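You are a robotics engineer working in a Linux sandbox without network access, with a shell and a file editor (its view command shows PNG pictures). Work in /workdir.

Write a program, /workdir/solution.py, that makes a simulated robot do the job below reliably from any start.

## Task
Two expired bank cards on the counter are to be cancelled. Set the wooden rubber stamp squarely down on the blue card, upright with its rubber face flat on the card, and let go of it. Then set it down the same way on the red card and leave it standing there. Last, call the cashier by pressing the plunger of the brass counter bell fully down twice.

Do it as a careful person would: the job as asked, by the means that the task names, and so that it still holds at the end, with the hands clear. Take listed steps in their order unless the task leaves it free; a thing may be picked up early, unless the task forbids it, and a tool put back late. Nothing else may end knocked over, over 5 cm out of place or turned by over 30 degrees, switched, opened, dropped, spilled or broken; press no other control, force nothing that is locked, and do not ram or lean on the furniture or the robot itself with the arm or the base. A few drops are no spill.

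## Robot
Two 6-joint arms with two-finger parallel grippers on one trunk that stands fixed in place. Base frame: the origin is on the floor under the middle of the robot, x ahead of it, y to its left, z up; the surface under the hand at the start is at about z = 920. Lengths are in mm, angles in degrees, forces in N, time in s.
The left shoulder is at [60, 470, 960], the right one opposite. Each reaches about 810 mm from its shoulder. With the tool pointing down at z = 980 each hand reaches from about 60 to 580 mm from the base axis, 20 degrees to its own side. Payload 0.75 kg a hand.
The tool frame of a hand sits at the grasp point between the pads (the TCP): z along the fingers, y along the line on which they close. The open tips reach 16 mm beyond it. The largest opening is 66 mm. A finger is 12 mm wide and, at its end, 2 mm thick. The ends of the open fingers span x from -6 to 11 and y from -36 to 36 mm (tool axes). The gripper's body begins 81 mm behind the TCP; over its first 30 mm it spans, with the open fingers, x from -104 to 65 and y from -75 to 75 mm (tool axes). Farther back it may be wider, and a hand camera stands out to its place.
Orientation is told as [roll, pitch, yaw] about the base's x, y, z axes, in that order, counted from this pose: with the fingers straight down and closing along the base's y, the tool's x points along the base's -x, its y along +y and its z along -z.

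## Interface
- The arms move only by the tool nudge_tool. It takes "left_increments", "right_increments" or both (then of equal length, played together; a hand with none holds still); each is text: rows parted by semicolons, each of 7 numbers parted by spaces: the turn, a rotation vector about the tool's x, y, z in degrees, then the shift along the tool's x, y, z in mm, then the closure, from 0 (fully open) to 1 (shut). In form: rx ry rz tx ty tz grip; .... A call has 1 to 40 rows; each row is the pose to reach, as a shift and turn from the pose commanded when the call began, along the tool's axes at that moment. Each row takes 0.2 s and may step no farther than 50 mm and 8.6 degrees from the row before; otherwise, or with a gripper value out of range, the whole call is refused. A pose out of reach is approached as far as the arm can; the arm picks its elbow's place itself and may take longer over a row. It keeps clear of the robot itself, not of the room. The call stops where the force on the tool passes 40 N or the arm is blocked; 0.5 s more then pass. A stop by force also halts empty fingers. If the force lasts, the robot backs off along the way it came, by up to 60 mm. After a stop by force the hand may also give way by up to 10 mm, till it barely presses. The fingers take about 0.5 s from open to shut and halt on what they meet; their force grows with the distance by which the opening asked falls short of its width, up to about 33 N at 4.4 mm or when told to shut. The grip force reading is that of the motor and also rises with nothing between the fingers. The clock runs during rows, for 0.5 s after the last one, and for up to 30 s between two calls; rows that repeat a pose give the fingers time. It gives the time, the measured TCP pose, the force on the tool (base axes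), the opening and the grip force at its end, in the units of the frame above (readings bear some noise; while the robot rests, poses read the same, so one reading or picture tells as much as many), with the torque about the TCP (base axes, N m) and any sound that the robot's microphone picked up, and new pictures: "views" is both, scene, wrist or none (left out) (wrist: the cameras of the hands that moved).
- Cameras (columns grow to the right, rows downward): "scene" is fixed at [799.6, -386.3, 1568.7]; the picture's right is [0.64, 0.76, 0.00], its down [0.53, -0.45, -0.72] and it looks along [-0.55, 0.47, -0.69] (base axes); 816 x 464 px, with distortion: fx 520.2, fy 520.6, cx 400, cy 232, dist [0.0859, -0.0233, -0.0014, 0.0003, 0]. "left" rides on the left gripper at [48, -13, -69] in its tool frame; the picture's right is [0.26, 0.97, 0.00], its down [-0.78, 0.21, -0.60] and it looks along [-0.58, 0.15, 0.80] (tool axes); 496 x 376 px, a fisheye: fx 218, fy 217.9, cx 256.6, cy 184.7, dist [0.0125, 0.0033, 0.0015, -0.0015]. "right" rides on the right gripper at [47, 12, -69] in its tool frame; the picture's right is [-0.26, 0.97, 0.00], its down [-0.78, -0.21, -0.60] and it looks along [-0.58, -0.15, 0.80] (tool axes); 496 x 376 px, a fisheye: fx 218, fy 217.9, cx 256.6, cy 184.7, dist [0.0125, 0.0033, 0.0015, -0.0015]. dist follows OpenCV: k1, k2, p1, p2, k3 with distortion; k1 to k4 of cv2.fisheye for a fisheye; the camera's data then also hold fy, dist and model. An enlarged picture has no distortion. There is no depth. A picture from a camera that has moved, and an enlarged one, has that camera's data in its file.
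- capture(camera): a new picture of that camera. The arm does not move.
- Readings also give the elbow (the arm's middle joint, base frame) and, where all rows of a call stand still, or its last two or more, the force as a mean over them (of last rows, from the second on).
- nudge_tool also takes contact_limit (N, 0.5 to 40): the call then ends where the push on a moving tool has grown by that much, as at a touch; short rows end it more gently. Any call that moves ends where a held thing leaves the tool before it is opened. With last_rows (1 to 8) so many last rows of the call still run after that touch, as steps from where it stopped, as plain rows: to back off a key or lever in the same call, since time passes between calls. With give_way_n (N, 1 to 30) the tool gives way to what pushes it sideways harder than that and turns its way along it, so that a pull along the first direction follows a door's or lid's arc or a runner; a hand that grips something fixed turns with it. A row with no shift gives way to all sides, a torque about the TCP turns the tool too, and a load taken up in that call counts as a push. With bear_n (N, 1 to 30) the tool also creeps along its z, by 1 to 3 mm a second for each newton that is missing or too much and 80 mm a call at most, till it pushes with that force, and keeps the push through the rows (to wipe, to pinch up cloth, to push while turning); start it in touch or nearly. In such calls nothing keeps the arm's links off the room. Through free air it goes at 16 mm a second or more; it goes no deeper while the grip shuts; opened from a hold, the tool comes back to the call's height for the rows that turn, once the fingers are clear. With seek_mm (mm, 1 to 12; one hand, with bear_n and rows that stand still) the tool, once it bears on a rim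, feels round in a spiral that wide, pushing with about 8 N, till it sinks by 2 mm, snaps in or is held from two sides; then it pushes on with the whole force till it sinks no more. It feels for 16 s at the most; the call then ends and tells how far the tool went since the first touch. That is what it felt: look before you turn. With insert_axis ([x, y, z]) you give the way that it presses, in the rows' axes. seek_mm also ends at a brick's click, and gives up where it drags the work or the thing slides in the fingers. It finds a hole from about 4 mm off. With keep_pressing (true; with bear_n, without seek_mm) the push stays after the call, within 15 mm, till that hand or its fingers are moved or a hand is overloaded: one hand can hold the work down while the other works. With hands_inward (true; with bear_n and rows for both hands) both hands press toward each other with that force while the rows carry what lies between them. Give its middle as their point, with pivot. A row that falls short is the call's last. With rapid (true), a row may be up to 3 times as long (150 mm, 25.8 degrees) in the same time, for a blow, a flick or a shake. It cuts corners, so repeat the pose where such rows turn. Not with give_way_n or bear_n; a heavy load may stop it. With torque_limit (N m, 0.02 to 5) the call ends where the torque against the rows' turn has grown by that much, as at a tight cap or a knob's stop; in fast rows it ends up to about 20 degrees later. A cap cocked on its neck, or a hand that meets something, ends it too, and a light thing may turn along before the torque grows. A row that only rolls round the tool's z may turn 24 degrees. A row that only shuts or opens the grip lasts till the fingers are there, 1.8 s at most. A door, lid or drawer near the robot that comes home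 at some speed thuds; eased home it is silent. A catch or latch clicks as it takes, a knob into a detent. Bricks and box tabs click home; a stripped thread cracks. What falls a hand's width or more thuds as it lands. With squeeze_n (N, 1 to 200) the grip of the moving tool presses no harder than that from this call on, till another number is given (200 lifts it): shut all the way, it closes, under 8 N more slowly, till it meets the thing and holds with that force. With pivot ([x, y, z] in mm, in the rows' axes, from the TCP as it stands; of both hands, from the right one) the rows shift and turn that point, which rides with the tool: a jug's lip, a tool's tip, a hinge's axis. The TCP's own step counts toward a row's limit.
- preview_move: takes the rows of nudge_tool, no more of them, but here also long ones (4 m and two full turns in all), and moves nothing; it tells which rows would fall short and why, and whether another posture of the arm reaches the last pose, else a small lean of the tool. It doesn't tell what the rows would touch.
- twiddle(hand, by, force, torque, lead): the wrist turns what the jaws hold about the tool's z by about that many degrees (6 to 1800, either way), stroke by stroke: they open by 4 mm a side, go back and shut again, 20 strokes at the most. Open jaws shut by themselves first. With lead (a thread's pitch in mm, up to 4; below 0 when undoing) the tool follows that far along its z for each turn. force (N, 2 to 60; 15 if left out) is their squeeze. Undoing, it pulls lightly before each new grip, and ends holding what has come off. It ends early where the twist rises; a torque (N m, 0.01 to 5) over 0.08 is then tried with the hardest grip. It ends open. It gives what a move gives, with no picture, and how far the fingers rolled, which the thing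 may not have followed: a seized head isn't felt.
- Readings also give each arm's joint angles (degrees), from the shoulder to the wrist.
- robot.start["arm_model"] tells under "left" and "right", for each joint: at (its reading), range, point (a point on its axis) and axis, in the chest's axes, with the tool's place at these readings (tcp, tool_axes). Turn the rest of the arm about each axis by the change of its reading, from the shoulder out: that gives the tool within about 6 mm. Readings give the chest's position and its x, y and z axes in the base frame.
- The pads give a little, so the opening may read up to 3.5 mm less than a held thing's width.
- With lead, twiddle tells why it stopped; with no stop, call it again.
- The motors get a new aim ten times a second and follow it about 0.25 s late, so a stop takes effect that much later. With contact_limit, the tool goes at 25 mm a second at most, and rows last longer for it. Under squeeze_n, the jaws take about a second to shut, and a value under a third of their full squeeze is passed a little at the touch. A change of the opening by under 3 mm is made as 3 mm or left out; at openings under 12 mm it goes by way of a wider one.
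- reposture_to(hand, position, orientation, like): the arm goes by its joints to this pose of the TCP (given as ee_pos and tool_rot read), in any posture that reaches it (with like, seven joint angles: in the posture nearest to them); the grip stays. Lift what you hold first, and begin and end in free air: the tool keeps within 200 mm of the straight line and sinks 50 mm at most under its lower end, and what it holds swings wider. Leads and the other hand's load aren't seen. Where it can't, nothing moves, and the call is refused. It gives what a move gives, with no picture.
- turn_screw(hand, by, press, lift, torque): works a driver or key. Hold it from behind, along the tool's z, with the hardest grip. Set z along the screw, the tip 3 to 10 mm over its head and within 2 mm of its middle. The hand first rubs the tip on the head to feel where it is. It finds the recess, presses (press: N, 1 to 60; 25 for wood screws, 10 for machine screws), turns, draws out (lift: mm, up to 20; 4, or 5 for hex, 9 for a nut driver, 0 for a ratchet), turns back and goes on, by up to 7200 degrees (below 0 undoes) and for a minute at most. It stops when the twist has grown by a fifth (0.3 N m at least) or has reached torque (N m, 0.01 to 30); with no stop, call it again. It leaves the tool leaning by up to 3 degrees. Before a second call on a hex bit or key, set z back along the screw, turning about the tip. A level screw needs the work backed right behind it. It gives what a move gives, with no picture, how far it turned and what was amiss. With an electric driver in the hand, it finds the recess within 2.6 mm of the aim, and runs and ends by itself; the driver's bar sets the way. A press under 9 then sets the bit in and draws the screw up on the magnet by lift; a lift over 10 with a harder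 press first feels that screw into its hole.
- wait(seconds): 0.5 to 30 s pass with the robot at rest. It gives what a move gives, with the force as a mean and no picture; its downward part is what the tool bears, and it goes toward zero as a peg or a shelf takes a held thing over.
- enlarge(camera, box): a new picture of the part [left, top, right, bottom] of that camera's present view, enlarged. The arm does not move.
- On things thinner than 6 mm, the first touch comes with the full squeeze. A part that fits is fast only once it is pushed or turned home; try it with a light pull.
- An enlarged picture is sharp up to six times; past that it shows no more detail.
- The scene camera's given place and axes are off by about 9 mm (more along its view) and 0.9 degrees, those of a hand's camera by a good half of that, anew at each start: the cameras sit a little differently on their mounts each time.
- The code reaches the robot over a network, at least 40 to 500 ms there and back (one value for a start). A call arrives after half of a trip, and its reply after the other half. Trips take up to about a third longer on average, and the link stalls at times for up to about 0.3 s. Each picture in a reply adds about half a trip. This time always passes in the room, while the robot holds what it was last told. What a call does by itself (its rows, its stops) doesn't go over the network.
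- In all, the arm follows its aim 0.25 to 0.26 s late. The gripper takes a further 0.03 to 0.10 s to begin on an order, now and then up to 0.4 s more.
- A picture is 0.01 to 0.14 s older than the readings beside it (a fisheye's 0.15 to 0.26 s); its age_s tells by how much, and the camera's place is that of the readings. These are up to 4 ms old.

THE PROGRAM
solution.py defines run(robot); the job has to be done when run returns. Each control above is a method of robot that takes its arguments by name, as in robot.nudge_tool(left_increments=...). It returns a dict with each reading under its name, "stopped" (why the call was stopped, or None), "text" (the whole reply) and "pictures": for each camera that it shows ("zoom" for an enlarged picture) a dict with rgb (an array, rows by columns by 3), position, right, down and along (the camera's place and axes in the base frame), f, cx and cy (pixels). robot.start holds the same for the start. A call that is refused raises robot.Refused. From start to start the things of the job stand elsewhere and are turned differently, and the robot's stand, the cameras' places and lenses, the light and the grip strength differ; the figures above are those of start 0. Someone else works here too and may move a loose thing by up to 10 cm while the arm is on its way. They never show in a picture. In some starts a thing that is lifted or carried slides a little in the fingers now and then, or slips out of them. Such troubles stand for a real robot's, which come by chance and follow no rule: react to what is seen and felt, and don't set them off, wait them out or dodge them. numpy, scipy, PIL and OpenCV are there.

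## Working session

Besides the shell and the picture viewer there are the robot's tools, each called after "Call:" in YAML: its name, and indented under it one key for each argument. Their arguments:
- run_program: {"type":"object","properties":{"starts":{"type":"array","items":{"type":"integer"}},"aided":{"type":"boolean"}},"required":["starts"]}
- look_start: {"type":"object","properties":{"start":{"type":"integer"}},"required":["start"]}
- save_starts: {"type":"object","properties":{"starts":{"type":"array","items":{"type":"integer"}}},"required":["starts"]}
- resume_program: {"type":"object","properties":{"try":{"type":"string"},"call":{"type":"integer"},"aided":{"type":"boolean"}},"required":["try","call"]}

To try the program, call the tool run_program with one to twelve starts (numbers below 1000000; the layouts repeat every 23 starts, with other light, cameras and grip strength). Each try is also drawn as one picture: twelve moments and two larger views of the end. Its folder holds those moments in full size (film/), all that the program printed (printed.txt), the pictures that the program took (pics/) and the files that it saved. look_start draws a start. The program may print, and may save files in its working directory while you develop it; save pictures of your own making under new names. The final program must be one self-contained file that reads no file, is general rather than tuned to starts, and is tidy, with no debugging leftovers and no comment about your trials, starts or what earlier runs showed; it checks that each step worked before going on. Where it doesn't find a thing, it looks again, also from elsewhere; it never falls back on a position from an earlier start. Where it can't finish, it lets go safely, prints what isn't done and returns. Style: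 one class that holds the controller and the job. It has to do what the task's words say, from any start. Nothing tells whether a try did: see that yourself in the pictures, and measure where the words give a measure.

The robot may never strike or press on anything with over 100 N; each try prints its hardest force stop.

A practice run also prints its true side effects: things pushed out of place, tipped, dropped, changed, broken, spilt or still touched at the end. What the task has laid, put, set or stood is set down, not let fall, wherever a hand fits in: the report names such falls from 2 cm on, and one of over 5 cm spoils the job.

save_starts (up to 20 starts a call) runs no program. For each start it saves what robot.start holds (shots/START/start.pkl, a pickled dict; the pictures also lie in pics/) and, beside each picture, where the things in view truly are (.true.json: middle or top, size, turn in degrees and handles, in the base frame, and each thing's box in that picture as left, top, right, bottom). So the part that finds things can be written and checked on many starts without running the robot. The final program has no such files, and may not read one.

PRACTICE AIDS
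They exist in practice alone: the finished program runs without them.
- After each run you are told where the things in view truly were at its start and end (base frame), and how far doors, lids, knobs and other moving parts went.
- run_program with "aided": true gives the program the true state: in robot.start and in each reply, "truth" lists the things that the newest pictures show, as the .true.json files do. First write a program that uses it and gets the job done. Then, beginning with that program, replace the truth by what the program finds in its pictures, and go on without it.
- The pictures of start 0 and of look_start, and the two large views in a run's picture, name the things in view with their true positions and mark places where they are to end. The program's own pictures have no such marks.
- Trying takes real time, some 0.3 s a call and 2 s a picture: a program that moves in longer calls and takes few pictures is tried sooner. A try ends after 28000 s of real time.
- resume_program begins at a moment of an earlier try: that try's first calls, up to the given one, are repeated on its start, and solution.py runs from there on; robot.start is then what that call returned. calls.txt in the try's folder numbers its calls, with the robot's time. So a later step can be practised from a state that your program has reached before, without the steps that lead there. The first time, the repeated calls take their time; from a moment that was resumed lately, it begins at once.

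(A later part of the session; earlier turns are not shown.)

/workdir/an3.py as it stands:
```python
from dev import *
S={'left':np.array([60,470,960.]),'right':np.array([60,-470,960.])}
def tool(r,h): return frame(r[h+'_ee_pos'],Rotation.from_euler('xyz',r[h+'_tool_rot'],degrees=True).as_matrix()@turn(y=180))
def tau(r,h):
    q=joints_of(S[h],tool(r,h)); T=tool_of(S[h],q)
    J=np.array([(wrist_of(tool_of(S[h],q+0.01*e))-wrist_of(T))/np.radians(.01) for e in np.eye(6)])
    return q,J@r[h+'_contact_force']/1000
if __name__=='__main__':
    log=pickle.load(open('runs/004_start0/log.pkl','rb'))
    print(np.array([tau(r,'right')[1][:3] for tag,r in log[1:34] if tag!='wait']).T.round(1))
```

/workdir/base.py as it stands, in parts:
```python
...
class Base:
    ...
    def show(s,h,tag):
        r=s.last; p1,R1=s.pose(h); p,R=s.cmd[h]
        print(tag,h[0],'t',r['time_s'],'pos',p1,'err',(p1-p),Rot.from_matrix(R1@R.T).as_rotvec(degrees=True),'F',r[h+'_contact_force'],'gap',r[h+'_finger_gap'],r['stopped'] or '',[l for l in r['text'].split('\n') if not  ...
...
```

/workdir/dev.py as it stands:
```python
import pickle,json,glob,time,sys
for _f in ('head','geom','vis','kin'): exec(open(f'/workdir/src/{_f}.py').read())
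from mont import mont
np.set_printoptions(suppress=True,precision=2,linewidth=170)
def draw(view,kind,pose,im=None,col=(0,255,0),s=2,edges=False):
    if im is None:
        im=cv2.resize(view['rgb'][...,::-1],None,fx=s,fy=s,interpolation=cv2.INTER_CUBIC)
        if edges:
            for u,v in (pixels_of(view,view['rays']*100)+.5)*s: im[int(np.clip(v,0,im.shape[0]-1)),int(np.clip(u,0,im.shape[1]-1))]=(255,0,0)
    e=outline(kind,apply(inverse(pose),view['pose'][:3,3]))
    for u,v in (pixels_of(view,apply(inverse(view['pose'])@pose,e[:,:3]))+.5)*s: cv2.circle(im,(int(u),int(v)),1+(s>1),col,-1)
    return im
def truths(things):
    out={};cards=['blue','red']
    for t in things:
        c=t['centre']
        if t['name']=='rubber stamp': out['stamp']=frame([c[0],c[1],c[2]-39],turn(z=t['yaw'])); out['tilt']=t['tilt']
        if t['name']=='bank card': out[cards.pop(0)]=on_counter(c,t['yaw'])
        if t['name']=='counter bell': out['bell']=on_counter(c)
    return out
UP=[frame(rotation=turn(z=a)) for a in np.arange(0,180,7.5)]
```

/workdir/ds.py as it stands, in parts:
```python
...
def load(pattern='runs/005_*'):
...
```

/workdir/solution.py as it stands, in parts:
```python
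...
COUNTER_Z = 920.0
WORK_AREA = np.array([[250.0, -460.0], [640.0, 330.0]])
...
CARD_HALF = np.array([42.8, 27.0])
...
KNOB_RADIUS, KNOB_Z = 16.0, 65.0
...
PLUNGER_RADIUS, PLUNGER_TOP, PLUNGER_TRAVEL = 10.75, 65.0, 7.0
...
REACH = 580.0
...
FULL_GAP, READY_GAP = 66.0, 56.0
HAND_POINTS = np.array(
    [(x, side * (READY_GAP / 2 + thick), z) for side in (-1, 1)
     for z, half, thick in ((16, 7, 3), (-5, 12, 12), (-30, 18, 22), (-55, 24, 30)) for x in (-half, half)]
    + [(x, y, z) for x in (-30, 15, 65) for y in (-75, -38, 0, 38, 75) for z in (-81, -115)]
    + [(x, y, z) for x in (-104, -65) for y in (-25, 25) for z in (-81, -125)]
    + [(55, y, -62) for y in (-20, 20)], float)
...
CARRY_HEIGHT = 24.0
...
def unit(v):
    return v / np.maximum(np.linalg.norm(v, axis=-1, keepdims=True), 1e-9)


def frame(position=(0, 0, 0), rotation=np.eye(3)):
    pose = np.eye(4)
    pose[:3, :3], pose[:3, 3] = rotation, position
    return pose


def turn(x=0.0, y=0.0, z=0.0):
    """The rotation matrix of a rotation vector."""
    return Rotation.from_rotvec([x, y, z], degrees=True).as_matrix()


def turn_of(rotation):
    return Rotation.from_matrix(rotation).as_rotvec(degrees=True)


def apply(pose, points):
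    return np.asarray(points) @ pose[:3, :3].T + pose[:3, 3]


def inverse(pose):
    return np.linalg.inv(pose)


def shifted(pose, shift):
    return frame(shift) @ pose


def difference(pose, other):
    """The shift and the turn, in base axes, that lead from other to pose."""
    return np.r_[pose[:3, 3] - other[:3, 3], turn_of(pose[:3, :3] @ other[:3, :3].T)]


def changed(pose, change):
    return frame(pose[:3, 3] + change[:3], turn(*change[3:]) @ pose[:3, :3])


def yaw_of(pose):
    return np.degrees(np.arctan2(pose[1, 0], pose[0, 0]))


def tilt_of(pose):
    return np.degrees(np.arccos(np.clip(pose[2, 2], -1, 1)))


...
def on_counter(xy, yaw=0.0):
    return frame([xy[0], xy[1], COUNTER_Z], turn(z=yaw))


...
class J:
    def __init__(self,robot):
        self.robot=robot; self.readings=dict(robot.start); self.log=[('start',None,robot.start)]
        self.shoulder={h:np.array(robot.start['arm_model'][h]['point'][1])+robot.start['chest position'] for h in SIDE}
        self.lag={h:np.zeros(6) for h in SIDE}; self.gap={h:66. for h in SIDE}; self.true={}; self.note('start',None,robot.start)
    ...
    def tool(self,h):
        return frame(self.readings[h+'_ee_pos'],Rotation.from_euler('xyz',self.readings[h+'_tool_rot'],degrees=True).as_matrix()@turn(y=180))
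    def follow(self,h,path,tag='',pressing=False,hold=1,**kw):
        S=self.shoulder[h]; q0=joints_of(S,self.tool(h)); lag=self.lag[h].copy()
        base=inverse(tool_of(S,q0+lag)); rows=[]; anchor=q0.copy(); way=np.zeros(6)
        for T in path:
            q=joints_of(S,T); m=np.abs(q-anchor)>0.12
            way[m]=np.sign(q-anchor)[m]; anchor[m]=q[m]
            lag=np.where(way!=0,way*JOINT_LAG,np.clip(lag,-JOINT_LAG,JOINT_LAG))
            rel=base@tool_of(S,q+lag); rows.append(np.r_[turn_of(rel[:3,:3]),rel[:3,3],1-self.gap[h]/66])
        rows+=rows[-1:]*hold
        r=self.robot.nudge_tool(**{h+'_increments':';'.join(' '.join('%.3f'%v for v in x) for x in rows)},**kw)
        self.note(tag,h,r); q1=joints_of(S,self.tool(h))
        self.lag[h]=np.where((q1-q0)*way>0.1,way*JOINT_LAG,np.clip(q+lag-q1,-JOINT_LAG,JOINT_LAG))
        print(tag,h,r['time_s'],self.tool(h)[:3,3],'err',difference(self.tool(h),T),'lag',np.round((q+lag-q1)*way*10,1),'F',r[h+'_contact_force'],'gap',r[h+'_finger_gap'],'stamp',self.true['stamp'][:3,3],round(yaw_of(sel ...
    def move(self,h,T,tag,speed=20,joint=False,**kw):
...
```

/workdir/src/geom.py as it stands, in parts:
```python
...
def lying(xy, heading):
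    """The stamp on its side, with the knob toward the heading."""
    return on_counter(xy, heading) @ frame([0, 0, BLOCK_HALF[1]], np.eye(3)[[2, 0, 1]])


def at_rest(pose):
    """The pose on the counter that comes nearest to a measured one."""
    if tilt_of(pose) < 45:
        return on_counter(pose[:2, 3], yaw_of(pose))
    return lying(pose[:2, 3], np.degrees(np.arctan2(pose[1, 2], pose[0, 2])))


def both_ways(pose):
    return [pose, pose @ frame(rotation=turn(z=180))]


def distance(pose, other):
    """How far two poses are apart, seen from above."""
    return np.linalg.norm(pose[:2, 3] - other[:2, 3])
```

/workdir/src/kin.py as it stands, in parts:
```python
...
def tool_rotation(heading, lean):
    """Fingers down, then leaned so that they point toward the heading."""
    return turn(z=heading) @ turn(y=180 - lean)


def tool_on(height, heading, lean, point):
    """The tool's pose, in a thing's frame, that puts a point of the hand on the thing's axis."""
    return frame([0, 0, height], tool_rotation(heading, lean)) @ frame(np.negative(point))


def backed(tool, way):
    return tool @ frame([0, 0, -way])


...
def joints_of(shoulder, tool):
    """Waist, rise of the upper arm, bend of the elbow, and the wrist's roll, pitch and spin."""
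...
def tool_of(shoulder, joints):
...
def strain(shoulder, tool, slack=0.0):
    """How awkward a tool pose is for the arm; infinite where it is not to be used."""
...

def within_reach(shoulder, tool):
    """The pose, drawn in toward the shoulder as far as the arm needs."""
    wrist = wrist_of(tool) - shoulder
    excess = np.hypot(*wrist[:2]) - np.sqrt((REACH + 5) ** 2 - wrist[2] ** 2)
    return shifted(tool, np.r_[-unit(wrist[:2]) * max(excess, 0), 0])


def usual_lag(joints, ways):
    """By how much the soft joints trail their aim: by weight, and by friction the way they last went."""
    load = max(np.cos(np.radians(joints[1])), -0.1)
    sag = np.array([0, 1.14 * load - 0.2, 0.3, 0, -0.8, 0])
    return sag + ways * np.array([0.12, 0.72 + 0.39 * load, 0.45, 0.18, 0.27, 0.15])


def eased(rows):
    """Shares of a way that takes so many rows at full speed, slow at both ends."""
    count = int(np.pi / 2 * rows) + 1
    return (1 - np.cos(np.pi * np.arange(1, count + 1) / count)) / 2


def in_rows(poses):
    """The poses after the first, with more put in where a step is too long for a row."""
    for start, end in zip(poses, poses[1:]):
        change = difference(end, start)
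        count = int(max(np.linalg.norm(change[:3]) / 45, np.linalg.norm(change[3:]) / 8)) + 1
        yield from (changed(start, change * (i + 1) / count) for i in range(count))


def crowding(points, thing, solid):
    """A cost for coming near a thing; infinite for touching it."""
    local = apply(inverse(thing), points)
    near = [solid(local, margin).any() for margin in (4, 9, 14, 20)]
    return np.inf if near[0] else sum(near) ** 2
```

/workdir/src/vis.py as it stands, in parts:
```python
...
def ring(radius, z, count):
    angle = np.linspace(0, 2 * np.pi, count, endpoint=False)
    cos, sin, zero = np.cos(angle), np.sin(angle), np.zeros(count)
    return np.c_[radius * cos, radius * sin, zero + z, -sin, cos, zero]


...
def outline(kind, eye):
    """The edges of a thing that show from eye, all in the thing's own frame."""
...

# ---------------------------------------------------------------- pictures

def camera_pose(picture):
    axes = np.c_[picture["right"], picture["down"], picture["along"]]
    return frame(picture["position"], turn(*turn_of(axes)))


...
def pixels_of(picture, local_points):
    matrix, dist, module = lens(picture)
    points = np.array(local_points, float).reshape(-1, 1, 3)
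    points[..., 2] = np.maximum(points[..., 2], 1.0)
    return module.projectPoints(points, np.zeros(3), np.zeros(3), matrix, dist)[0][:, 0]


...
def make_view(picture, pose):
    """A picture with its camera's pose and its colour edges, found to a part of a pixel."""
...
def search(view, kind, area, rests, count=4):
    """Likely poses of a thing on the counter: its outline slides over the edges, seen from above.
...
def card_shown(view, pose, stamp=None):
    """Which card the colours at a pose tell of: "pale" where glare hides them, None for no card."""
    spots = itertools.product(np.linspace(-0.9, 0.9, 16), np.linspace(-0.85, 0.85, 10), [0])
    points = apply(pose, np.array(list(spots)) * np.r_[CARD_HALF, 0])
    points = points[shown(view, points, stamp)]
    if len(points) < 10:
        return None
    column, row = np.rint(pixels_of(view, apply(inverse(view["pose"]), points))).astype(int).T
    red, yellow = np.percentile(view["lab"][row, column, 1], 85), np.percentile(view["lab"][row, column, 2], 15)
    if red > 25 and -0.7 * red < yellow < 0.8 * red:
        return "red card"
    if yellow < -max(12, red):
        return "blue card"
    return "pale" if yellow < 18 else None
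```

```bash
cd /workdir && python3 - <<'E'
s=open('src/kin.py').read()
s=s.replace("load = max(np.cos(np.radians(joints[1])), -0.1)","load = np.cos(np.radians(joints[1]))").replace("1.14 * load - 0.2","0.23 + 1.05 * load").replace("0.72 + 0.39 * load","0.92 + 0.43 * load")
open('src/kin.py','w').write(s)
s=open('src/vis.py').read()
s=s.rstrip()+'''


def recognise(view, name, guess, doubt, stamp=None):
    """A thing's pose if the view clearly shows it near the guess, else None."""
    pose, shares = locate(view, KIND[name], guess, doubt, stamp)
    if name in OTHER_CARD:
        clear = shares.min() > 0.45 and shares.sum() > 1.25 and card_shown(view, pose, stamp) in (name, "pale")
    else:
        clear = shares.min() > 0.3 and shares.sum() > 1.0
    return pose if clear else None

'''
open('src/vis.py','w').write(s)
E
cat > src/job.py <<'E'

class Clerk:
    """The controller of both arms, and the job. A step that goes wrong raises RuntimeError."""

    def __init__(self, robot):
        start = robot.start
        self.robot, self.readings = robot, dict(start)
        self.shoulder = {hand: np.add(start["arm_model"][hand]["point"][1], start["chest position"])
                         for hand in SIDE}
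        self.aim = {hand: self.tool(hand) for hand in SIDE}
        self.gap = dict.fromkeys(SIDE, FULL_GAP)
        self.mount = {hand: inverse(self.tool(hand)) @ camera_pose(start["pictures"][hand]) for hand in SIDE}
        self.scene_camera = camera_pose(start["pictures"]["scene"])
        self.calibrated = set()
        self.places = {}
        self.grip = None  # the tool's pose in the frame of the stamp, while that is held
        self.picked_at = None
        self.clicks = self.presses = 0
        self.to_do = ["blue card", "red card", "bell"]

    # ------------------------------------------------------------ moving

    def tool(self, hand):
        rotation = Rotation.from_euler("xyz", self.readings[hand + "_tool_rot"], degrees=True)
        return frame(self.readings[hand + "_ee_pos"], rotation.as_matrix() @ turn(y=180))

    def play(self, hand, aims, gaps=None):
        """Command a series of poses and finger gaps."""
        rows = list(zip(aims, itertools.repeat(self.gap[hand]) if gaps is None else gaps))
        for first in range(0, len(rows), 40):
            back, lines = inverse(self.aim[hand]), []
            for aim, gap in rows[first:first + 40]:
                step = back @ aim
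                numbers = np.r_[turn_of(step[:3, :3]), step[:3, 3], 1 - gap / FULL_GAP]
                lines.append(" ".join(f"{number:.3f}" for number in numbers))
            reply = self.robot.nudge_tool(**{hand + "_increments": ";".join(lines)})
            self.readings.update(reply)
            self.aim[hand], self.gap[hand] = aim, gap
            self.clicks += "click" in str(reply.get("heard"))
            if reply["stopped"]:
                self.aim[hand] = self.tool(hand)
                raise RuntimeError(reply["stopped"])

    def follow(self, hand, path, touching=False):
        """Take the tool through poses, aiming each joint ahead by as much as it will trail."""
        shoulder = self.shoulder[hand]
        start = turning_point = joints_of(shoulder, self.tool(hand))
        lag = joints_of(shoulder, self.aim[hand]) - start
        last_ways = np.sign(lag - usual_lag(start, 0))
        unusual = lag - usual_lag(start, last_ways)
        ways, aims = np.zeros(6), [self.aim[hand]]
        for pose in path:
            joints = joints_of(shoulder, pose)
            moved = np.abs(joints - turning_point) > 0.12
            ways = np.where(moved, np.sign(joints - turning_point), ways)
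            turning_point = np.where(moved, joints, turning_point)
            kept = unusual * (ways == last_ways) * (unusual * ways > 0) * np.exp(-np.abs(joints - start) / 2)
            aims.append(tool_of(shoulder, joints + np.where(ways, usual_lag(joints, ways) + kept, lag)))
        self.play(hand, in_rows(aims + aims[-1:]))
        if not touching and (np.abs(joints - start)[1:3] > 3).all():
            miss = joints_of(shoulder, self.tool(hand)) - joints
            self.aim[hand] = tool_of(shoulder, joints_of(shoulder, aims[-1]) + 0.25 * miss)
        if np.linalg.norm(difference(self.tool(hand), pose)[:3]) > 35:
            raise RuntimeError(f"the {hand} hand did not get where it was sent")

    def move(self, hand, goal, speed=12.0, touching=False):
        """Go in a straight line, at up to speed mm a row."""
        start = self.tool(hand)
        change = difference(goal, start)
        shares = eased(max(np.linalg.norm(change[:3]) / speed, np.linalg.norm(change[3:]) / 5))
        self.follow(hand, [changed(start, change * share) for share in shares], touching)

    def travel(self, hand, goal):
        """Go by the joints from one high pose to another, without dipping between."""
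        shoulder, start = self.shoulder[hand], self.tool(hand)
        first, last = joints_of(shoulder, start), joints_of(shoulder, within_reach(shoulder, goal))
        path = [tool_of(shoulder, first + share * (last - first)) for share in eased(np.abs(last - first).max() / 6)]
        for pose in path:
            pose[2, 3] = max(pose[2, 3], min(start[2, 3], goal[2, 3]))
        self.follow(hand, [within_reach(shoulder, pose) for pose in path])

    def push_down(self, hand, way):
        """Aim lower by way, and tell how far the tool sank."""
        height = self.tool(hand)[2, 3]
        self.play(hand, [shifted(self.aim[hand], [0, 0, -way * share]) for share in (0.5, 1, 1)])
        return height - self.tool(hand)[2, 3]

    def set_fingers(self, hand, gaps):
        self.play(hand, [self.aim[hand]] * len(gaps), gaps)

    def back_off(self, hand):
        """Draw the hand back along its fingers till it is above everything that stands near."""
        tool = self.tool(hand)
        way = (COUNTER_Z + 140 - tool[2, 3]) / max(-tool[2, 2], 0.5)
        if way > 5:
            near, far = (within_reach(self.shoulder[hand], backed(tool, step)) for step in (min(way, 45), way))
            self.move(hand, near)
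            self.move(hand, far, 20)

    def park(self, hand):
        """Bring a hand to rest beside the work, keeping level where something may overhang it."""
        side = SIDE[hand]
        rest = frame([220, 330 * side, 1110], tool_rotation(-35 * side, 10))
        tool = self.tool(hand)
        if side * tool[1, 3] > 360:
            for y in (tool[1, 3], rest[1, 3]):
                self.move(hand, frame([rest[0, 3], y, tool[2, 3]], tool[:3, :3]), 25)
        if np.linalg.norm(difference(self.tool(hand), rest)) > 20:
            self.back_off(hand)
            self.travel(hand, rest)

    # ------------------------------------------------------------ looking

    def camera(self, camera):
        return self.tool(camera) @ self.mount[camera] if camera in SIDE else self.scene_camera

    def wide_view(self, camera):
        return make_view(self.robot.capture(camera=camera)["pictures"][camera], self.camera(camera))

    def close_view(self, camera, things):
        """An enlarged view round things at given poses; None if the camera doesn't face them."""
        picture, eye = self.robot.start["pictures"][camera], self.camera(camera)
        points = np.vstack([apply(inverse(eye) @ pose, outline(KIND[name], (inverse(pose) @ eye)[:3, 3])[:, :3])
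                            for name, pose in things.items()])
        points = points[unit(points)[:, 2] > 0.5]
        if len(points) < 30:
            return None
        pixels = pixels_of(picture, points)
        margin = min(28 * picture["f"] / np.linalg.norm(points.mean(0)), 30)
        box = np.clip([pixels.min(0) - margin, pixels.max(0) + margin], 0, picture["rgb"].shape[1::-1])
        if np.ptp(box, axis=0).min() < 2 * margin:
            return None
        reply = self.robot.enlarge(camera=camera, box=box.astype(int).ravel().tolist())
        return make_view(reply["pictures"]["zoom"], eye)

    def calibrate(self, hand):
        """Find where a hand's camera truly sits, from how it sees the open fingers."""
        if hand in self.calibrated:
            return
        view, fingers = dict(self.wide_view(hand), pose=self.mount[hand]), np.eye(4)
        for spread in (5.0, 4.0, 3.0):
            fingers, shares = locate(view, "fingers", frame(fingers[:3, 3]), np.repeat([spread, 0.35], 3))
        if shares.min() > 0.55:
            self.mount[hand] = inverse(fingers) @ self.mount[hand]
            self.calibrated.add(hand)

    def measure(self, camera, name, guess, doubt=ROUGH):
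        """The pose of a thing near a guess, noted as its place; None if it isn't seen there."""
        view = self.close_view(camera, {name: guess})
        stamp = None if name == "stamp" else self.places.get("stamp")
        pose = view and recognise(view, name, guess, doubt, stamp)
        if pose is not None:
            self.places[name] = at_rest(pose)
        return pose

    def scan(self, camera, names, area=WORK_AREA):
        """Search an area for things, and check each likely place in an enlarged view."""
        view = self.wide_view(camera)
        if camera in SIDE:
            below, height = view["pose"][:2, 3], view["pose"][2, 3] - COUNTER_Z
            area = np.clip(area, below - 1.3 * height, below + 1.3 * height)
        if np.ptp(area, axis=0).min() < 10:
            return
        for name in names:
            for guess in self.likely_places(view, name, area):
                if self.measure(camera, name, guess) is not None:
                    break

    def likely_places(self, view, name, area):
        origin = frame([0, 0, -COUNTER_Z])
        upright = [frame(rotation=turn(z=yaw)) for yaw in np.arange(0, 1 if name == "bell" else 180, 7.5)]
        other = self.places.get(OTHER_CARD.get(name))
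        for guess in search(view, KIND[name], area, upright, 6 if name in OTHER_CARD else 2):
            colour = card_shown(view, guess) if name in OTHER_CARD else name
            if colour == name or colour == "pale" and other is not None and distance(guess, other) > 50:
                yield guess
        if name == "stamp":
            yield from search(view, "stamp", area, [origin @ lying((0, 0), way) for way in range(0, 360, 8)], 3)

    def survey(self, needed):
        """Find the things afresh: with the scene camera, then with the hands from several places."""
        self.places = {}
        lookouts = [None, ("right", -200), ("left", 130), ("right", -30), ("right", -340), ("left", 250)]
        for lookout in lookouts:
            cameras = ["scene"]
            if lookout:
                hand, y = lookout
                self.make_room_for(hand)
                self.travel(hand, frame([400, y, 1100], tool_rotation(-35 * SIDE[hand], 15)))
                self.calibrate(hand)
                cameras.append(hand)
            for camera in cameras:
                order = ("stamp", "bell", "red card", "blue card", "red card")
                self.scan(camera, (name for name in order if name not in self.places))
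                if all(name in self.places for name in [*self.to_do, "stamp"]):
                    return
        for name in needed:
            if name not in self.places:
                raise RuntimeError(f"the {name} was not found")

    def look_again(self, name, cameras):
        """Look for a thing at its place and round about; the place stays if it is out of sight."""
        place = self.places.get(name)
        if place is None or any(self.measure(camera, name, place) is not None for camera in cameras):
            return
        for camera in cameras:
            if self.places[name] is place:
                self.scan(camera, [name], place[:2, 3] + [[-130], [130]])

    def look_at_load(self, hand, others=()):
        """Measure how the stamp sits in the fingers. Gives the view and the stamp's pose."""
        self.check_hold(hand)
        tool = self.tool(hand)
        guesses = [tool @ frame(rotation=turn(y=swing)) @ inverse(self.grip) for swing in (0, 14, -14, 28, -28)]
        view = self.close_view(hand, dict(others, stamp=guesses[0]))
        for guess in guesses:
            stamp = view and recognise(view, "stamp", guess, np.array([5.0, 5, 5, 4, 4, 4]))
            if stamp is not None:
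                self.grip, self.places["stamp"] = inverse(stamp) @ tool, stamp
                return view, stamp
        raise RuntimeError("the stamp does not show in the fingers")

    def check_hold(self, hand):
        if not 20 < self.readings[hand + "_finger_gap"] < 36:
            raise RuntimeError("the fingers are not holding the knob")

    # ------------------------------------------------------------ planning

    def cost(self, hand, tool, obstacle, slack=0.0):
        """How bad a tool pose is, for the arm and for what stands round the hand."""
        cost = strain(self.shoulder[hand], tool, slack)
        if cost == np.inf:
            return cost
        points = apply(tool, HAND_POINTS)
        if points[:, 2].min() < COUNTER_Z + 5 and not slack:
            return np.inf
        return cost + self.nearness(points, obstacle)

    def nearness(self, points, obstacle):
        """A cost for points near a thing, or low down beyond the counter that is known to be free."""
        free = max(place[0, 3] for place in self.places.values()) + 30
        beyond = np.max(points[points[:, 2] < COUNTER_Z + 115, 0], initial=free) - free
        cost = (beyond / 12) ** 2
        if obstacle in self.places:
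            local = apply(inverse(self.places[obstacle]), points)
            solid = in_bell if obstacle == "bell" else in_stamp
            cost += sum(price for margin, price in ((3, 60), (8, 10), (14, 3), (22, 1)) if solid(local, margin).any())
        return cost

    def route(self, hand, grip, start, goal):
        """The cost and the tool poses of the best low way for the stamp from start to goal."""
        change = difference(goal, start)
        across = np.r_[unit(change[[1, 0]] * [1, -1]), 0]
        best = np.inf, None
        for bulge in (0, 35, -35, 70, -70, 110, -110):
            shares = eased(max((np.linalg.norm(change[:3]) + abs(bulge)) / 16, np.linalg.norm(change[3:]) / 5.5))
            stamps = [shifted(changed(start, change * share), across * bulge * np.sin(np.pi * share))
                      for share in shares]
            costs = [self.cost(hand, stamp @ grip, "bell", 1) + self.nearness(apply(stamp, FACE_POINTS), "bell")
                     for stamp in stamps]
            cost = max(costs) + np.mean(costs) + abs(bulge) / 25
            if cost < best[0]:
                best = cost, [stamp @ grip for stamp in stamps]
        return best

    def plan_grip(self, goals):
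        """The easiest hand, grip and goal for moving the stamp, or None."""
        stamp, lift, options = self.places["stamp"], [0, 0, CARRY_HEIGHT], []
        leans, pad = (range(0, 50, 5), (2.5, 0, -2)) if tilt_of(stamp) < 45 else (range(40, 95, 5), (3.5, 0, 6))
        for hand, heading, lean in itertools.product(SIDE, range(0, 360, 10), leans):
            grip = tool_on(KNOB_Z, heading, lean, pad)
            cost = self.cost(hand, stamp @ grip, "bell") + ((lean - 18) / 10) ** 2
            if cost < np.inf:
                options += [(cost + self.cost(hand, goal @ grip, "bell") + distance(stamp, goal) / 50, hand, grip, goal)
                            for goal in goals]
        for cost, hand, grip, goal in sorted(options, key=lambda option: option[0])[:20]:
            if cost < np.inf and self.route(hand, grip, shifted(stamp, lift), shifted(goal, lift))[1]:
                return hand, grip, goal
        return None

    def free_spots(self):
        """Places on the bare counter, between the things."""
        middles = np.array([place[:2, 3] for place in self.places.values()])
        others = np.array([place[:2, 3] for name, place in self.places.items() if name != "stamp"])
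        low, high = middles.min(0) + [15, 0], middles.max(0) - [15, 0]
        spots = np.array(list(itertools.product(np.linspace(low[0], high[0], 4), np.linspace(low[1], high[1], 10))))
        room = np.linalg.norm(spots[:, None] - others, axis=2).min(1)
        return spots[room >= min(75, np.median(room))]

    def plan_stopover(self, card):
        """A move that makes way for the stamping: standing the stamp up, or passing it to the other hand."""
        stamp, spots = self.places["stamp"], self.free_spots()
        if tilt_of(stamp) < 45:
            spots = spots[np.linalg.norm(spots - self.places[card][:2, 3], axis=1).argsort()]
            choices = ([on_counter(spot, yaw) for yaw in range(0, 360, 30)] for spot in spots)
        else:
            choices = ([on_counter(spot, yaw) for spot in spots for yaw in range(0, 360, 30)],
                       [lying(spot, 180 - np.clip(spot[1], -30, 30)) for spot in spots])
        for goals in choices:
            plan = self.plan_grip(goals)
            if plan:
                return plan
        raise RuntimeError("the stamp is out of reach")

    def plan_press(self):
        """The easiest hand and tool pose, in the bell's frame, for touching the plunger."""
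        bell = self.places["bell"]
        touches = [(lean, tool_on(PLUNGER_TOP, heading, lean, SHUT_TIP))
                   for heading in range(0, 360, 10) for lean in range(5, 55, 5)]
        options = [(self.cost(hand, shifted(bell @ touch, [0, 0, 15]), "stamp") + (lean / 15) ** 2, hand, touch)
                   for hand in SIDE for lean, touch in touches]
        cost, hand, touch = min(options, key=lambda option: option[0])
        if cost == np.inf:
            raise RuntimeError("the bell is out of reach")
        return hand, touch

    # ------------------------------------------------------------ handling

    def make_room_for(self, hand):
        self.park("left" if hand == "right" else "right")

    def hover(self, hand, name, offset):
        """Bring the open hand over a thing and measure it; the scene camera is brought to agree."""
        self.make_room_for(hand)
        self.gap[hand] = FULL_GAP
        tool = self.places[name] @ offset
        self.travel(hand, backed(tool, max(HOVER, (COUNTER_Z + 135 - tool[2, 3]) / -tool[2, 2])))
        self.calibrate(hand)
        if hand not in self.calibrated:
            raise RuntimeError(f"the {hand} fingers do not show clearly")
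        pose = self.measure(hand, name, self.places[name])
        if pose is None:
            raise RuntimeError(f"the {name} is not where it was seen")
        other = self.measure("scene", name, self.places[name])
        if other is not None:
            self.scene_camera[:2, 3] += pose[:2, 3] - other[:2, 3]
        self.places[name] = at_rest(pose)
        return pose

    def line_up(self, hand, name, pose, offset, tolerance):
        """Steer the tool by eye to a pose in a thing's frame. Gives the thing's pose as last seen."""
        for attempt in range(5):
            self.move(hand, within_reach(self.shoulder[hand], pose @ offset, 1))
            seen = self.measure(hand, name, pose, CLOSE)
            if seen is None or distance(seen, pose) > 15:
                raise RuntimeError(f"the {name} is not where it was seen")
            pose = seen
            miss = difference(self.tool(hand), pose @ offset)[:3] * [1, 1, 0.6]
            if np.linalg.norm(miss) < tolerance + 0.5 * attempt:
                return pose
        raise RuntimeError(f"the hand does not line up with the {name}")

    def pick_up(self, hand, stamp, grip):
        stamp = self.line_up(hand, "stamp", stamp, backed(grip, 50), 12)
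        stamp = self.line_up(hand, "stamp", stamp, grip, 2.5)
        self.grip, self.picked_at = inverse(stamp) @ self.tool(hand), stamp
        self.set_fingers(hand, [54, 44, 38, 34, 30, 25, 15, 0, 0])
        self.check_hold(hand)
        self.move(hand, shifted(self.tool(hand), [0, 0, CARRY_HEIGHT]), 8)
        self.look_at_load(hand)

    def carry(self, hand, goals):
        """Take the held stamp to above the easiest of the goals, and give that one."""
        stamp = self.tool(hand) @ inverse(self.grip)
        lift = [0, 0, CARRY_HEIGHT + self.picked_at[2, 3] - at_rest(self.picked_at)[2, 3]]
        routes = [(*self.route(hand, self.grip, stamp, shifted(goal, lift)), goal) for goal in goals]
        _, path, goal = min(routes, key=lambda route: route[0] + np.linalg.norm(difference(route[2], stamp)[3:]) / 30)
        if path is None:
            raise RuntimeError("there is no way to carry the stamp with this grip")
        self.follow(hand, path)
        self.check_hold(hand)
        return goal

    def stamp_over_card(self, hand, name, card, doubt):
        """The poses of the held stamp and of a card, from one picture; the card's is None if it doesn't show."""
        view, stamp = self.look_at_load(hand, {name: card})
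        return stamp, recognise(view, name, card, doubt, stamp)

    def bring_over_card(self, hand, name):
        for _ in range(3):
            stamp, card = self.stamp_over_card(hand, name, self.carry(hand, both_ways(self.places[name])), ROUGH)
            if card is not None:
                return stamp, card
            self.look_again(name, ["scene", hand])
        raise RuntimeError(f"the {name} is not where it was seen")

    def lower_on_card(self, hand, name):
        """Square the stamp up just above a card, then lower it till it is seen to stand flat."""
        stamp, card = self.bring_over_card(hand, name)
        landing = False
        for attempt in range(12):
            on_card = inverse(card) @ stamp
            aside, height, tilt = np.hypot(*on_card[:2, 3]), on_card[2, 3], tilt_of(on_card)
            if landing and aside < 7:
                sunk = self.push_down(hand, np.clip(height + 2, 3, 8))
                if height - sunk < 1 and sunk < 2 and tilt < 4:
                    return card
            else:
                landing = height < 16 and max(aside, tilt, abs(yaw_of(on_card))) < 2.5 + 0.4 * attempt
                self.move(hand, card @ frame([0, 0, -1 if landing else 9]) @ self.grip, 5, landing)
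            stamp, card = self.stamp_over_card(hand, name, card, CLOSE)
            if card is None:
                self.move(hand, shifted(self.tool(hand), [0, 0, 15]))
                (stamp, card), landing = self.bring_over_card(hand, name), False
        raise RuntimeError(f"the stamp does not come to stand on the {name}")

    def lower_on_counter(self, hand):
        """Level the stamp where it is, and lower it till the counter stops it."""
        stamp = self.tool(hand) @ inverse(self.grip)
        floor = self.picked_at[2, 3] - at_rest(self.picked_at)[2, 3]
        self.move(hand, shifted(at_rest(stamp), [0, 0, floor + 2]) @ self.grip, 5, True)
        held_back = 0.0
        for _ in range(8):
            held_back += 3 - self.push_down(hand, 3)
            if held_back > 6:
                break

    def let_go(self, hand):
        gap = self.readings[hand + "_finger_gap"]
        self.set_fingers(hand, np.minimum(gap + np.array([0, 4, 8, 16, 30, 66, 66]), FULL_GAP))
        self.grip = None

    def check_on_card(self, hand, name, card):
        view = self.close_view(hand, {"stamp": card, name: card})
        stamp = view and recognise(view, "stamp", card, ROUGH)
        card = None if stamp is None else recognise(view, name, stamp, CLOSE, stamp)
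        if card is None:
            raise RuntimeError(f"the stamp is not seen on the {name}")
        self.places.update({"stamp": at_rest(stamp), name: at_rest(card)})
        on_card = inverse(card) @ stamp
        if tilt_of(on_card) > 10 or (np.abs(apply(on_card, FACE_POINTS)[:, :2]) > CARD_HALF - 3).any():
            raise RuntimeError(f"the stamp does not stand squarely on the {name}")

    def press(self, hand, top):
        """Press the plunger to its stop from the tool pose that touches it, and count the ring."""
        clicks = self.clicks
        try:
            self.move(hand, shifted(top, [0, 0, -PLUNGER_TRAVEL]), 5, True)
            for _ in range(6):
                rung = self.clicks > clicks
                if top[2, 3] - self.tool(hand)[2, 3] > PLUNGER_TRAVEL + 7:
                    break
                self.push_down(hand, 3)
                if rung:
                    break
        finally:
            self.presses += self.clicks > clicks
        self.move(hand, shifted(self.tool(hand), [0, 0, PLUNGER_TRAVEL + 15]), 8)
        if self.clicks == clicks:
            raise RuntimeError("the bell was not heard")

    # ------------------------------------------------------------ the job

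    def stamp_card(self, name):
        for _ in range(4):
            direct = tilt_of(self.places["stamp"]) < 45 and self.plan_grip(both_ways(self.places[name]))
            hand, grip, goal = direct or self.plan_stopover(name)
            stamp = self.hover(hand, "stamp", grip)
            for other in (name, "bell"):
                self.look_again(other, ["scene", hand])
            if direct and distance(goal, self.places[name]) > 35:
                continue
            self.pick_up(hand, stamp, grip)
            if direct:
                card = self.lower_on_card(hand, name)
                self.let_go(hand)
                self.back_off(hand)
                self.check_on_card(hand, name, card)
                return
            self.carry(hand, [goal])
            self.look_at_load(hand)
            self.lower_on_counter(hand)
            self.let_go(hand)
            self.back_off(hand)
            if self.measure(hand, "stamp", goal) is None:
                raise RuntimeError("the stamp is not where it was set down")
        raise RuntimeError(f"the {name} is out of reach")

    def ring_bell(self):
        hand, touch = self.plan_press()
        bell = self.hover(hand, "bell", touch)
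        if not self.presses:
            self.look_again("stamp", ["scene"])
        self.set_fingers(hand, [40, 20, 0, 0])
        while self.presses < 2:
            bell = self.line_up(hand, "bell", bell, shifted(touch, [0, 0, 15]), 2.5)
            self.press(hand, bell @ touch)

    def withdraw(self):
        """Put back what is held, and park both hands with open fingers."""
        for hand in sorted(SIDE, key=lambda hand: self.tool(hand)[2, 3]):
            if self.grip is not None and self.gap[hand] < FULL_GAP:
                if self.readings[hand + "_finger_gap"] > 8:
                    self.attempt(self.carry, hand, [at_rest(self.picked_at)])
                    self.attempt(self.lower_on_counter, hand)
                self.let_go(hand)
            self.park(hand)
            if self.gap[hand] < FULL_GAP:
                self.set_fingers(hand, [FULL_GAP] * 3)

    def attempt(self, action, *arguments):
        """Run an action and tell whether it went through."""
        try:
            action(*arguments)
        except (RuntimeError, self.robot.Refused) as trouble:
            print(f"Setback: {trouble}")
            return False
        return True

    def next_step(self, afresh):
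        name = self.to_do[0]
        needed = [name] if name == "bell" else [name, "stamp"]
        if afresh or name not in self.places:
            self.withdraw()
            self.survey(needed)
        if name == "bell":
            self.ring_bell()
        else:
            self.stamp_card(name)
        self.to_do.remove(name)

    def work(self):
        for hand in SIDE:
            self.calibrate(hand)
        setbacks, went_well = 0, False
        while self.to_do and setbacks < 8:
            went_well = self.attempt(self.next_step, not went_well)
            setbacks += not went_well
        for _ in range(3):
            if self.attempt(self.withdraw):
                break
        for name in self.to_do:
            print(f"Not done: ringing the bell twice (rung {self.presses} times)" if name == "bell"
                  else f"Not done: stamping the {name}")


def run(robot):
    Clerk(robot).work()
E
cat > src/devtail.py <<'E'


# ---- development harness
import pickle, time, traceback, sys
LOG = []
class Spy:
    def __init__(self, robot): self.r = robot; self.start = robot.start; self.Refused = robot.Refused
    def __getattr__(self, n):
        def call(**k):
            f = sys._getframe(1); st = []
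            while f and f.f_code.co_name != 'work': st.append(f.f_code.co_name); f = f.f_back
            r = getattr(self.r, n)(**k); LOG.append(('call', n, k, r, st)); return r
        return call
_locate = locate
def locate(view, kind, guess, doubt, stamp=None):
    r = _locate(view, kind, guess, doubt, stamp); LOG.append(('locate', kind, guess, doubt, stamp, r, view['pose'])); return r
class Dev(Clerk):
    def follow(self, hand, path, touching=False):
        a, t = self.aim[hand], self.tool(hand)
        try: super().follow(hand, path, touching)
        finally: LOG.append(('follow', hand, t, a, path[-1], self.tool(hand), self.aim[hand], touching))
    def attempt(self, action, *a):
        try: action(*a)
        except (RuntimeError, self.robot.Refused) as e:
            print('Setback:', str(e)[:120]); LOG.append(('setback', str(e))); return False
        return True
#HOOK
def run(robot):
    LOG.clear(); LOG.append(('start', robot.start))
    try: Dev(Spy(robot)).work()
    finally: pickle.dump(LOG, open('log.pkl', 'wb'))
E
cat > build.sh <<'E'
cd /workdir; cat src/{head,geom,vis,kin,job}.py > solution.py
[ "$1" = dev ] && cat src/devtail.py $2 >> solution.py; python3 -m py_compile solution.py
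E
python3 - <<'E'
s=open('/workdir/src/kin.py').read()
s=s[:s.index("def crowding(")].rstrip()+"\n\n"
s=s.replace("def within_reach(shoulder, tool):","def within_reach(shoulder, tool, slack=0.0):").replace("(REACH + 5) ** 2","(REACH + 5 + 10 * slack) ** 2")
open('/workdir/src/kin.py','w').write(s)
E
bash build.sh dev; wc -l solution.py
```

```text
1090 solution.py
```

Call:
run_program:
  starts: [0,19]
  aided: true

```text
start 0: the program ran to its end; ended at 130 s after 80 calls; force stops 0; side effects: none; picture: runs/006_start0/film.png
truly, at the start (base frame, mm): rubber stamp middle [338.0, 65.0, 959.0], turned 9.0 degrees; bank card middle [416.0, -94.0, 920.0], turned 125.0 degrees; bank card middle [429.0, -223.0, 920.0], turned 10.0 degrees; bell plunger middle [448.0, 120.0, 978.0], slid to -0.0 (shut 0.0, open 7.0); counter bell middle [448.0, 120.0, 944.0], turned 90.0 degrees; fifty banknote middle [400.0, 270.0, 921.0], its own corners [[433.0, 205.0, 920.0], [433.0, 335.0, 920.0], [367.0, 335.0, 920.0], [367.0, 205.0, 921.0]], 100% lying open
truly, at the end (base frame, mm): rubber stamp middle [431.0, -221.0, 960.0], turned 9.0 degrees; bank card middle [416.0, -94.0, 920.0], turned 125.0 degrees; bank card middle [429.0, -223.0, 920.0], turned 10.0 degrees; bell plunger middle [449.0, 119.0, 978.0], slid to -0.0 (shut 0.0, open 7.0); fifty banknote middle [400.0, 270.0, 921.0], its own corners [[433.0, 205.0, 920.0], [433.0, 335.0, 920.0], [367.0, 335.0, 920.0], [367.0, 205.0, 921.0]], 100% lying open; counter bell middle [449.0, 119.0, 944.0], turned 90.0 degrees
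truly, parts that move: bell plunger slides from 0 (shut) to 7 (open) mm: -0 at the start, -0 to 7 on the way, -0 at the end; till cash key slides from 0 (shut) to 4 (open) mm: -0 at the start, -0 to -0 on the way, -0 at the end

start 19: the program ran to its end; ended at 125 s after 87 calls; force stops 0; side effects: none; picture: runs/006_start19/film.png
truly, at the start (base frame, mm): rubber stamp middle [456.0, -78.0, 959.0], turned -139.0 degrees; bank card middle [392.0, -209.0, 920.0], turned -41.0 degrees; bank card middle [490.0, -302.0, 920.0], turned -176.0 degrees; bell plunger middle [428.0, 20.0, 978.0], slid to -0.0 (shut 0.0, open 7.0); counter bell middle [428.0, 20.0, 944.0], turned 90.0 degrees; fifty banknote middle [400.0, 170.0, 921.0], its own corners [[433.0, 105.0, 920.0], [433.0, 235.0, 920.0], [367.0, 235.0, 920.0], [367.0, 105.0, 921.0]], 100% lying open
truly, at the end (base frame, mm): rubber stamp middle [490.0, -301.0, 960.0], turned -176.0 degrees; bank card middle [392.0, -209.0, 920.0], turned -41.0 degrees; bank card middle [490.0, -302.0, 920.0], turned -176.0 degrees; bell plunger middle [429.0, 19.0, 978.0], slid to -0.0 (shut 0.0, open 7.0); fifty banknote middle [400.0, 170.0, 921.0], its own corners [[433.0, 105.0, 920.0], [433.0, 235.0, 920.0], [367.0, 235.0, 920.0], [367.0, 105.0, 921.0]], 100% lying open; counter bell middle [429.0, 19.0, 944.0], turned 90.0 degrees
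truly, parts that move: bell plunger slides from 0 (shut) to 7 (open) mm: -0 at the start, -0 to 7 on the way, -0 at the end; till 9 key slides from 0 (shut) to 4 (open) mm: -0 at the start, -0 to -0 on the way, -0 at the end; till cash key slides from 0 (shut) to 4 (open) mm: -0 at the start, -0 to -0 on the way, -0 at the end
```

```bash
cd /workdir && cat > tr.py <<'E'
from an3 import *
np.set_printoptions(precision=1,floatmode='fixed')
def f(a,n=1): return ' '.join(f'{x:.{n}f}' for x in np.ravel(a))
def trace(d,lo=0,hi=1e9):
    log=pickle.load(open(d+'/log.pkl','rb')); n=0
    for e in log[1:]:
        if e[0]=='call': n+=1
        if not lo<=n<=hi: continue
        if e[0]=='call':
            _,name,k,r,st=e; st=[s for s in st if s not in('play','follow','attempt','next_step','stamp_card','close_view','wide_view','<genexpr>','ring_bell')]
            T={t['name']:t for t in r.get('truth',[])}; s=T.get('rubber stamp'); p=T.get('bell plunger')
            if name=='nudge_tool':
                h=list(k)[0].split('_')[0]
                print(f"\n{n} {r['time_s']:.0f}s {h[0]} {'<'.join(st[:2])} [{f(r[h+'_ee_pos'],0)}] g{r[h+'_finger_gap']:.0f} Fz{r[h+'_contact_force'][2]:.0f}",(f"P {f(p['centre'],0)}" if p and ('press' in st) else f"S {f(s['centre'],0)} t{s['tilt']}" if s else ''),r.get('heard',''),(r['stopped'] or '')[:70],end='')
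            else: print(f" |{n}{k['camera'][0]}{'z' if name=='enlarge' else 'W'}",end='')
        elif e[0]=='locate': print(f" {e[1][:2]}({f(e[5][1],2)}; {f(difference(e[5][0],e[2])[:3],0)})",end='')
        elif e[0]=='follow': print(f" e({f(difference(e[5],e[4])[:3],0)})",end='')
        else: print('\n!!',e[1][:100],end='')
    print()
if __name__=='__main__': trace(sys.argv[1],*map(int,sys.argv[2:]))
E
python3 tr.py runs/006_start0
```

```text
 |1lW fi(0.95 0.94; 2 1 -1) fi(0.95 0.94; 0 0 -0) fi(0.95 0.94; 0 0 -0) |2rW fi(0.81 0.86; -6 -6 11) fi(0.81 0.86; -0 0 0) fi(0.81 0.86; -0 0 0)
3 6s l travel<park [222 331 1108] g66 Fz9 S 338 65 959 t0   e(2 1 -2)
4 10s r travel<park [221 -331 1107] g66 Fz8 S 338 65 959 t0   e(1 -1 -3) |5sW |6sz st(0.98 0.93; 4 -2 4) |7sz be(0.76 0.97; 5 -5 7)
8 17s r travel<survey [401 -199 1099] g66 Fz-7 S 338 65 959 t0   e(1 1 -1) |9sW |10rW |11rz ca(1.00 1.00; 2 -0 -3) |12rz ca(1.00 1.00; -0 -1 3)
13 24s r travel<hover [337 32 1066] g66 Fz-6 S 338 65 959 t0   e(1 1 2) |14rz st(0.94 0.85; -19 -8 -1) |15sz st(0.94 0.97; 19 8 3) |16sz ca(1.00 1.00; 3 -5 1) |17sz be(0.74 0.94; -19 -8 7)
18 28s r move<line_up [327 40 1020] g66 Fz7 S 338 65 959 t0   e(-1 -1 -4) |19rz st(0.94 0.73; 3 -1 -0)
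20 31s r move<line_up [338 63 981] g66 Fz-2 S 338 65 959 t0   e(0 -2 -0) |21rz st(0.96 0.71; 2 -1 -0)
22 35s r set_fingers<pick_up [338 65 982] g28 Fz0 S 335 66 959 t0  
23 37s r move<pick_up [337 65 1004] g28 Fz-8 S 335 66 982 t0   e(-1 -0 1) |24rz st(0.96 0.63; -2 -2 -0)
25 42s r carry<bring_over_card [412 -94 1000] g28 Fz-1 S 410 -90 981 t1   e(-2 0 -3) |26rz st(0.96 0.69; -0 -0 -0) ca(1.00 1.00; 2 -2 -4)
27 44s r move<lower_on_card [417 -97 987] g28 Fz6 S 415 -93 968 t1   e(-0 0 -1) |28rz st(0.96 0.69; -0 -0 0) ca(1.00 1.00; 0 -0 0)
29 47s r move<lower_on_card [418 -97 979] g28 Fz7 S 415 -92 960 t1   e(-1 1 1) |30rz st(0.91 0.70; 0 0 -0) ca(1.00 1.00; 0 -0 -0)
31 49s r push_down<lower_on_card [419 -96 979] g28 Fz14 S 416 -92 960 t0  
32 51s r set_fingers<let_go [419 -99 975] g66 Fz4 S 416 -93 960 t0  
33 54s r move<back_off [397 -102 1013] g66 Fz-8 S 416 -93 960 t0   e(-0 -0 -1)
34 55s r move<back_off [371 -103 1061] g66 Fz-8 S 416 -93 960 t0   e(-1 2 1) |35rz st(0.96 0.81; -3 3 -2) ca(1.00 1.00; -1 -1 0)
36 58s r travel<hover [388 -96 1073] g66 Fz-9 S 416 -93 960 t0   e(0 0 0) |37rz st(0.73 0.82; -1 3 -3) |38sz st(0.93 0.92; 3 -3 4) |39sz ca(1.00 1.00; 0 -5 4) |40sz be(0.77 0.97; -3 3 7)
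41 63s r move<line_up [402 -93 1026] g66 Fz6 S 416 -93 960 t0   e(1 1 -1) |42rz st(0.85 0.84; 2 -1 1)
43 66s r move<line_up [415 -95 979] g66 Fz5 S 416 -93 960 t0   e(1 -1 0) |44rz st(0.94 0.75; 2 -1 1)
45 69s r set_fingers<pick_up [416 -95 976] g27 Fz-1 S 416 -93 960 t0  
46 71s r move<pick_up [417 -93 998] g27 Fz-9 S 417 -91 982 t0   e(1 2 0) |47rz st(0.89 0.71; -1 1 3)
48 76s r carry<bring_over_card [421 -223 998] g27 Fz-2 S 422 -224 979 t3   e(-1 -3 -0) |49rz st(0.72 0.74; 0 0 -0) ca(1.00 1.00; 5 1 1)
50 78s r move<lower_on_card [429 -220 988] g27 Fz-2 S 429 -221 969 t2   e(0 1 -0) |51rz st(0.68 0.77; -0 -0 -0) ca(1.00 1.00; 0 -0 0)
52 81s r move<lower_on_card [430 -221 980] g27 Fz10 S 430 -222 960 t1   e(1 -0 1) |53rz st(0.74 0.75; 0 0 0) ca(1.00 0.95; 0 -0 0)
54 83s r push_down<lower_on_card [431 -221 979] g27 Fz14 S 431 -221 960 t1  
55 86s r set_fingers<let_go [430 -223 974] g66 Fz4 S 431 -221 960 t0  
56 88s r move<back_off [427 -235 1018] g66 Fz-9 S 431 -221 960 t0   e(0 0 1)
57 90s r move<back_off [424 -245 1060] g66 Fz-9 S 431 -221 960 t0   e(0 2 0) |58rz st(0.89 0.85; -0 6 1) ca(1.00 0.95; -2 -1 -0)
59 94s r travel<park [222 -330 1111] g66 Fz6 S 431 -221 960 t0   e(2 0 1)
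60 98s l travel<hover [424 129 1095] g66 Fz-9 S 431 -221 960 t0   e(-0 -1 2) |61lz be(0.93 0.88; 7 14 -4) |62sz be(0.77 0.94; -7 -14 7) |63sz st(0.93 0.90; 4 9 4)
64 102s l set_fingers [425 128 1095] g0 Fz-9 S 431 -221 960 t0  
65 106s l move<line_up [452 129 1012] g0 Fz6 S 431 -221 960 t0   e(-1 1 -0) |66lz be(0.92 0.69; 0 -5 0)
67 107s l move<line_up [452 124 1012] g0 Fz-7 S 431 -221 960 t0   e(-1 2 -0) |68lz be(0.92 0.81; -0 -0 1)
69 110s l move<press [453 122 992] g0 Fz18 P 449 119 971 click  e(0 -1 1)
70 111s l push_down<press [453 122 992] g0 Fz21 P 449 119 971  
71 113s l move<press [453 122 1015] g0 Fz-8 P 449 119 978   e(0 -0 0)
72 114s l move<line_up [452 121 1015] g0 Fz-5 S 431 -221 960 t0   e(-1 -2 2) |73lz be(0.90 0.88; 1 -1 -0)
74 117s l move<press [453 122 994] g0 Fz10 P 449 119 972 click  e(-1 -1 3)
75 119s l push_down<press [453 122 992] g0 Fz17 P 449 119 971  
76 120s l move<press [454 123 1016] g0 Fz-9 P 449 119 978   e(1 1 1)
77 123s l move<back_off [444 127 1060] g0 Fz-7 S 431 -221 960 t0   e(1 -0 1)
78 124s l move<back_off [442 127 1064] g0 Fz8 S 431 -221 960 t0   e(-1 -0 4)
79 128s l travel<park [219 330 1109] g0 Fz7 S 431 -221 960 t0   e(-1 -0 -1)
80 129s l set_fingers<withdraw [218 331 1109] g66 Fz5 S 431 -221 960 t0  
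```

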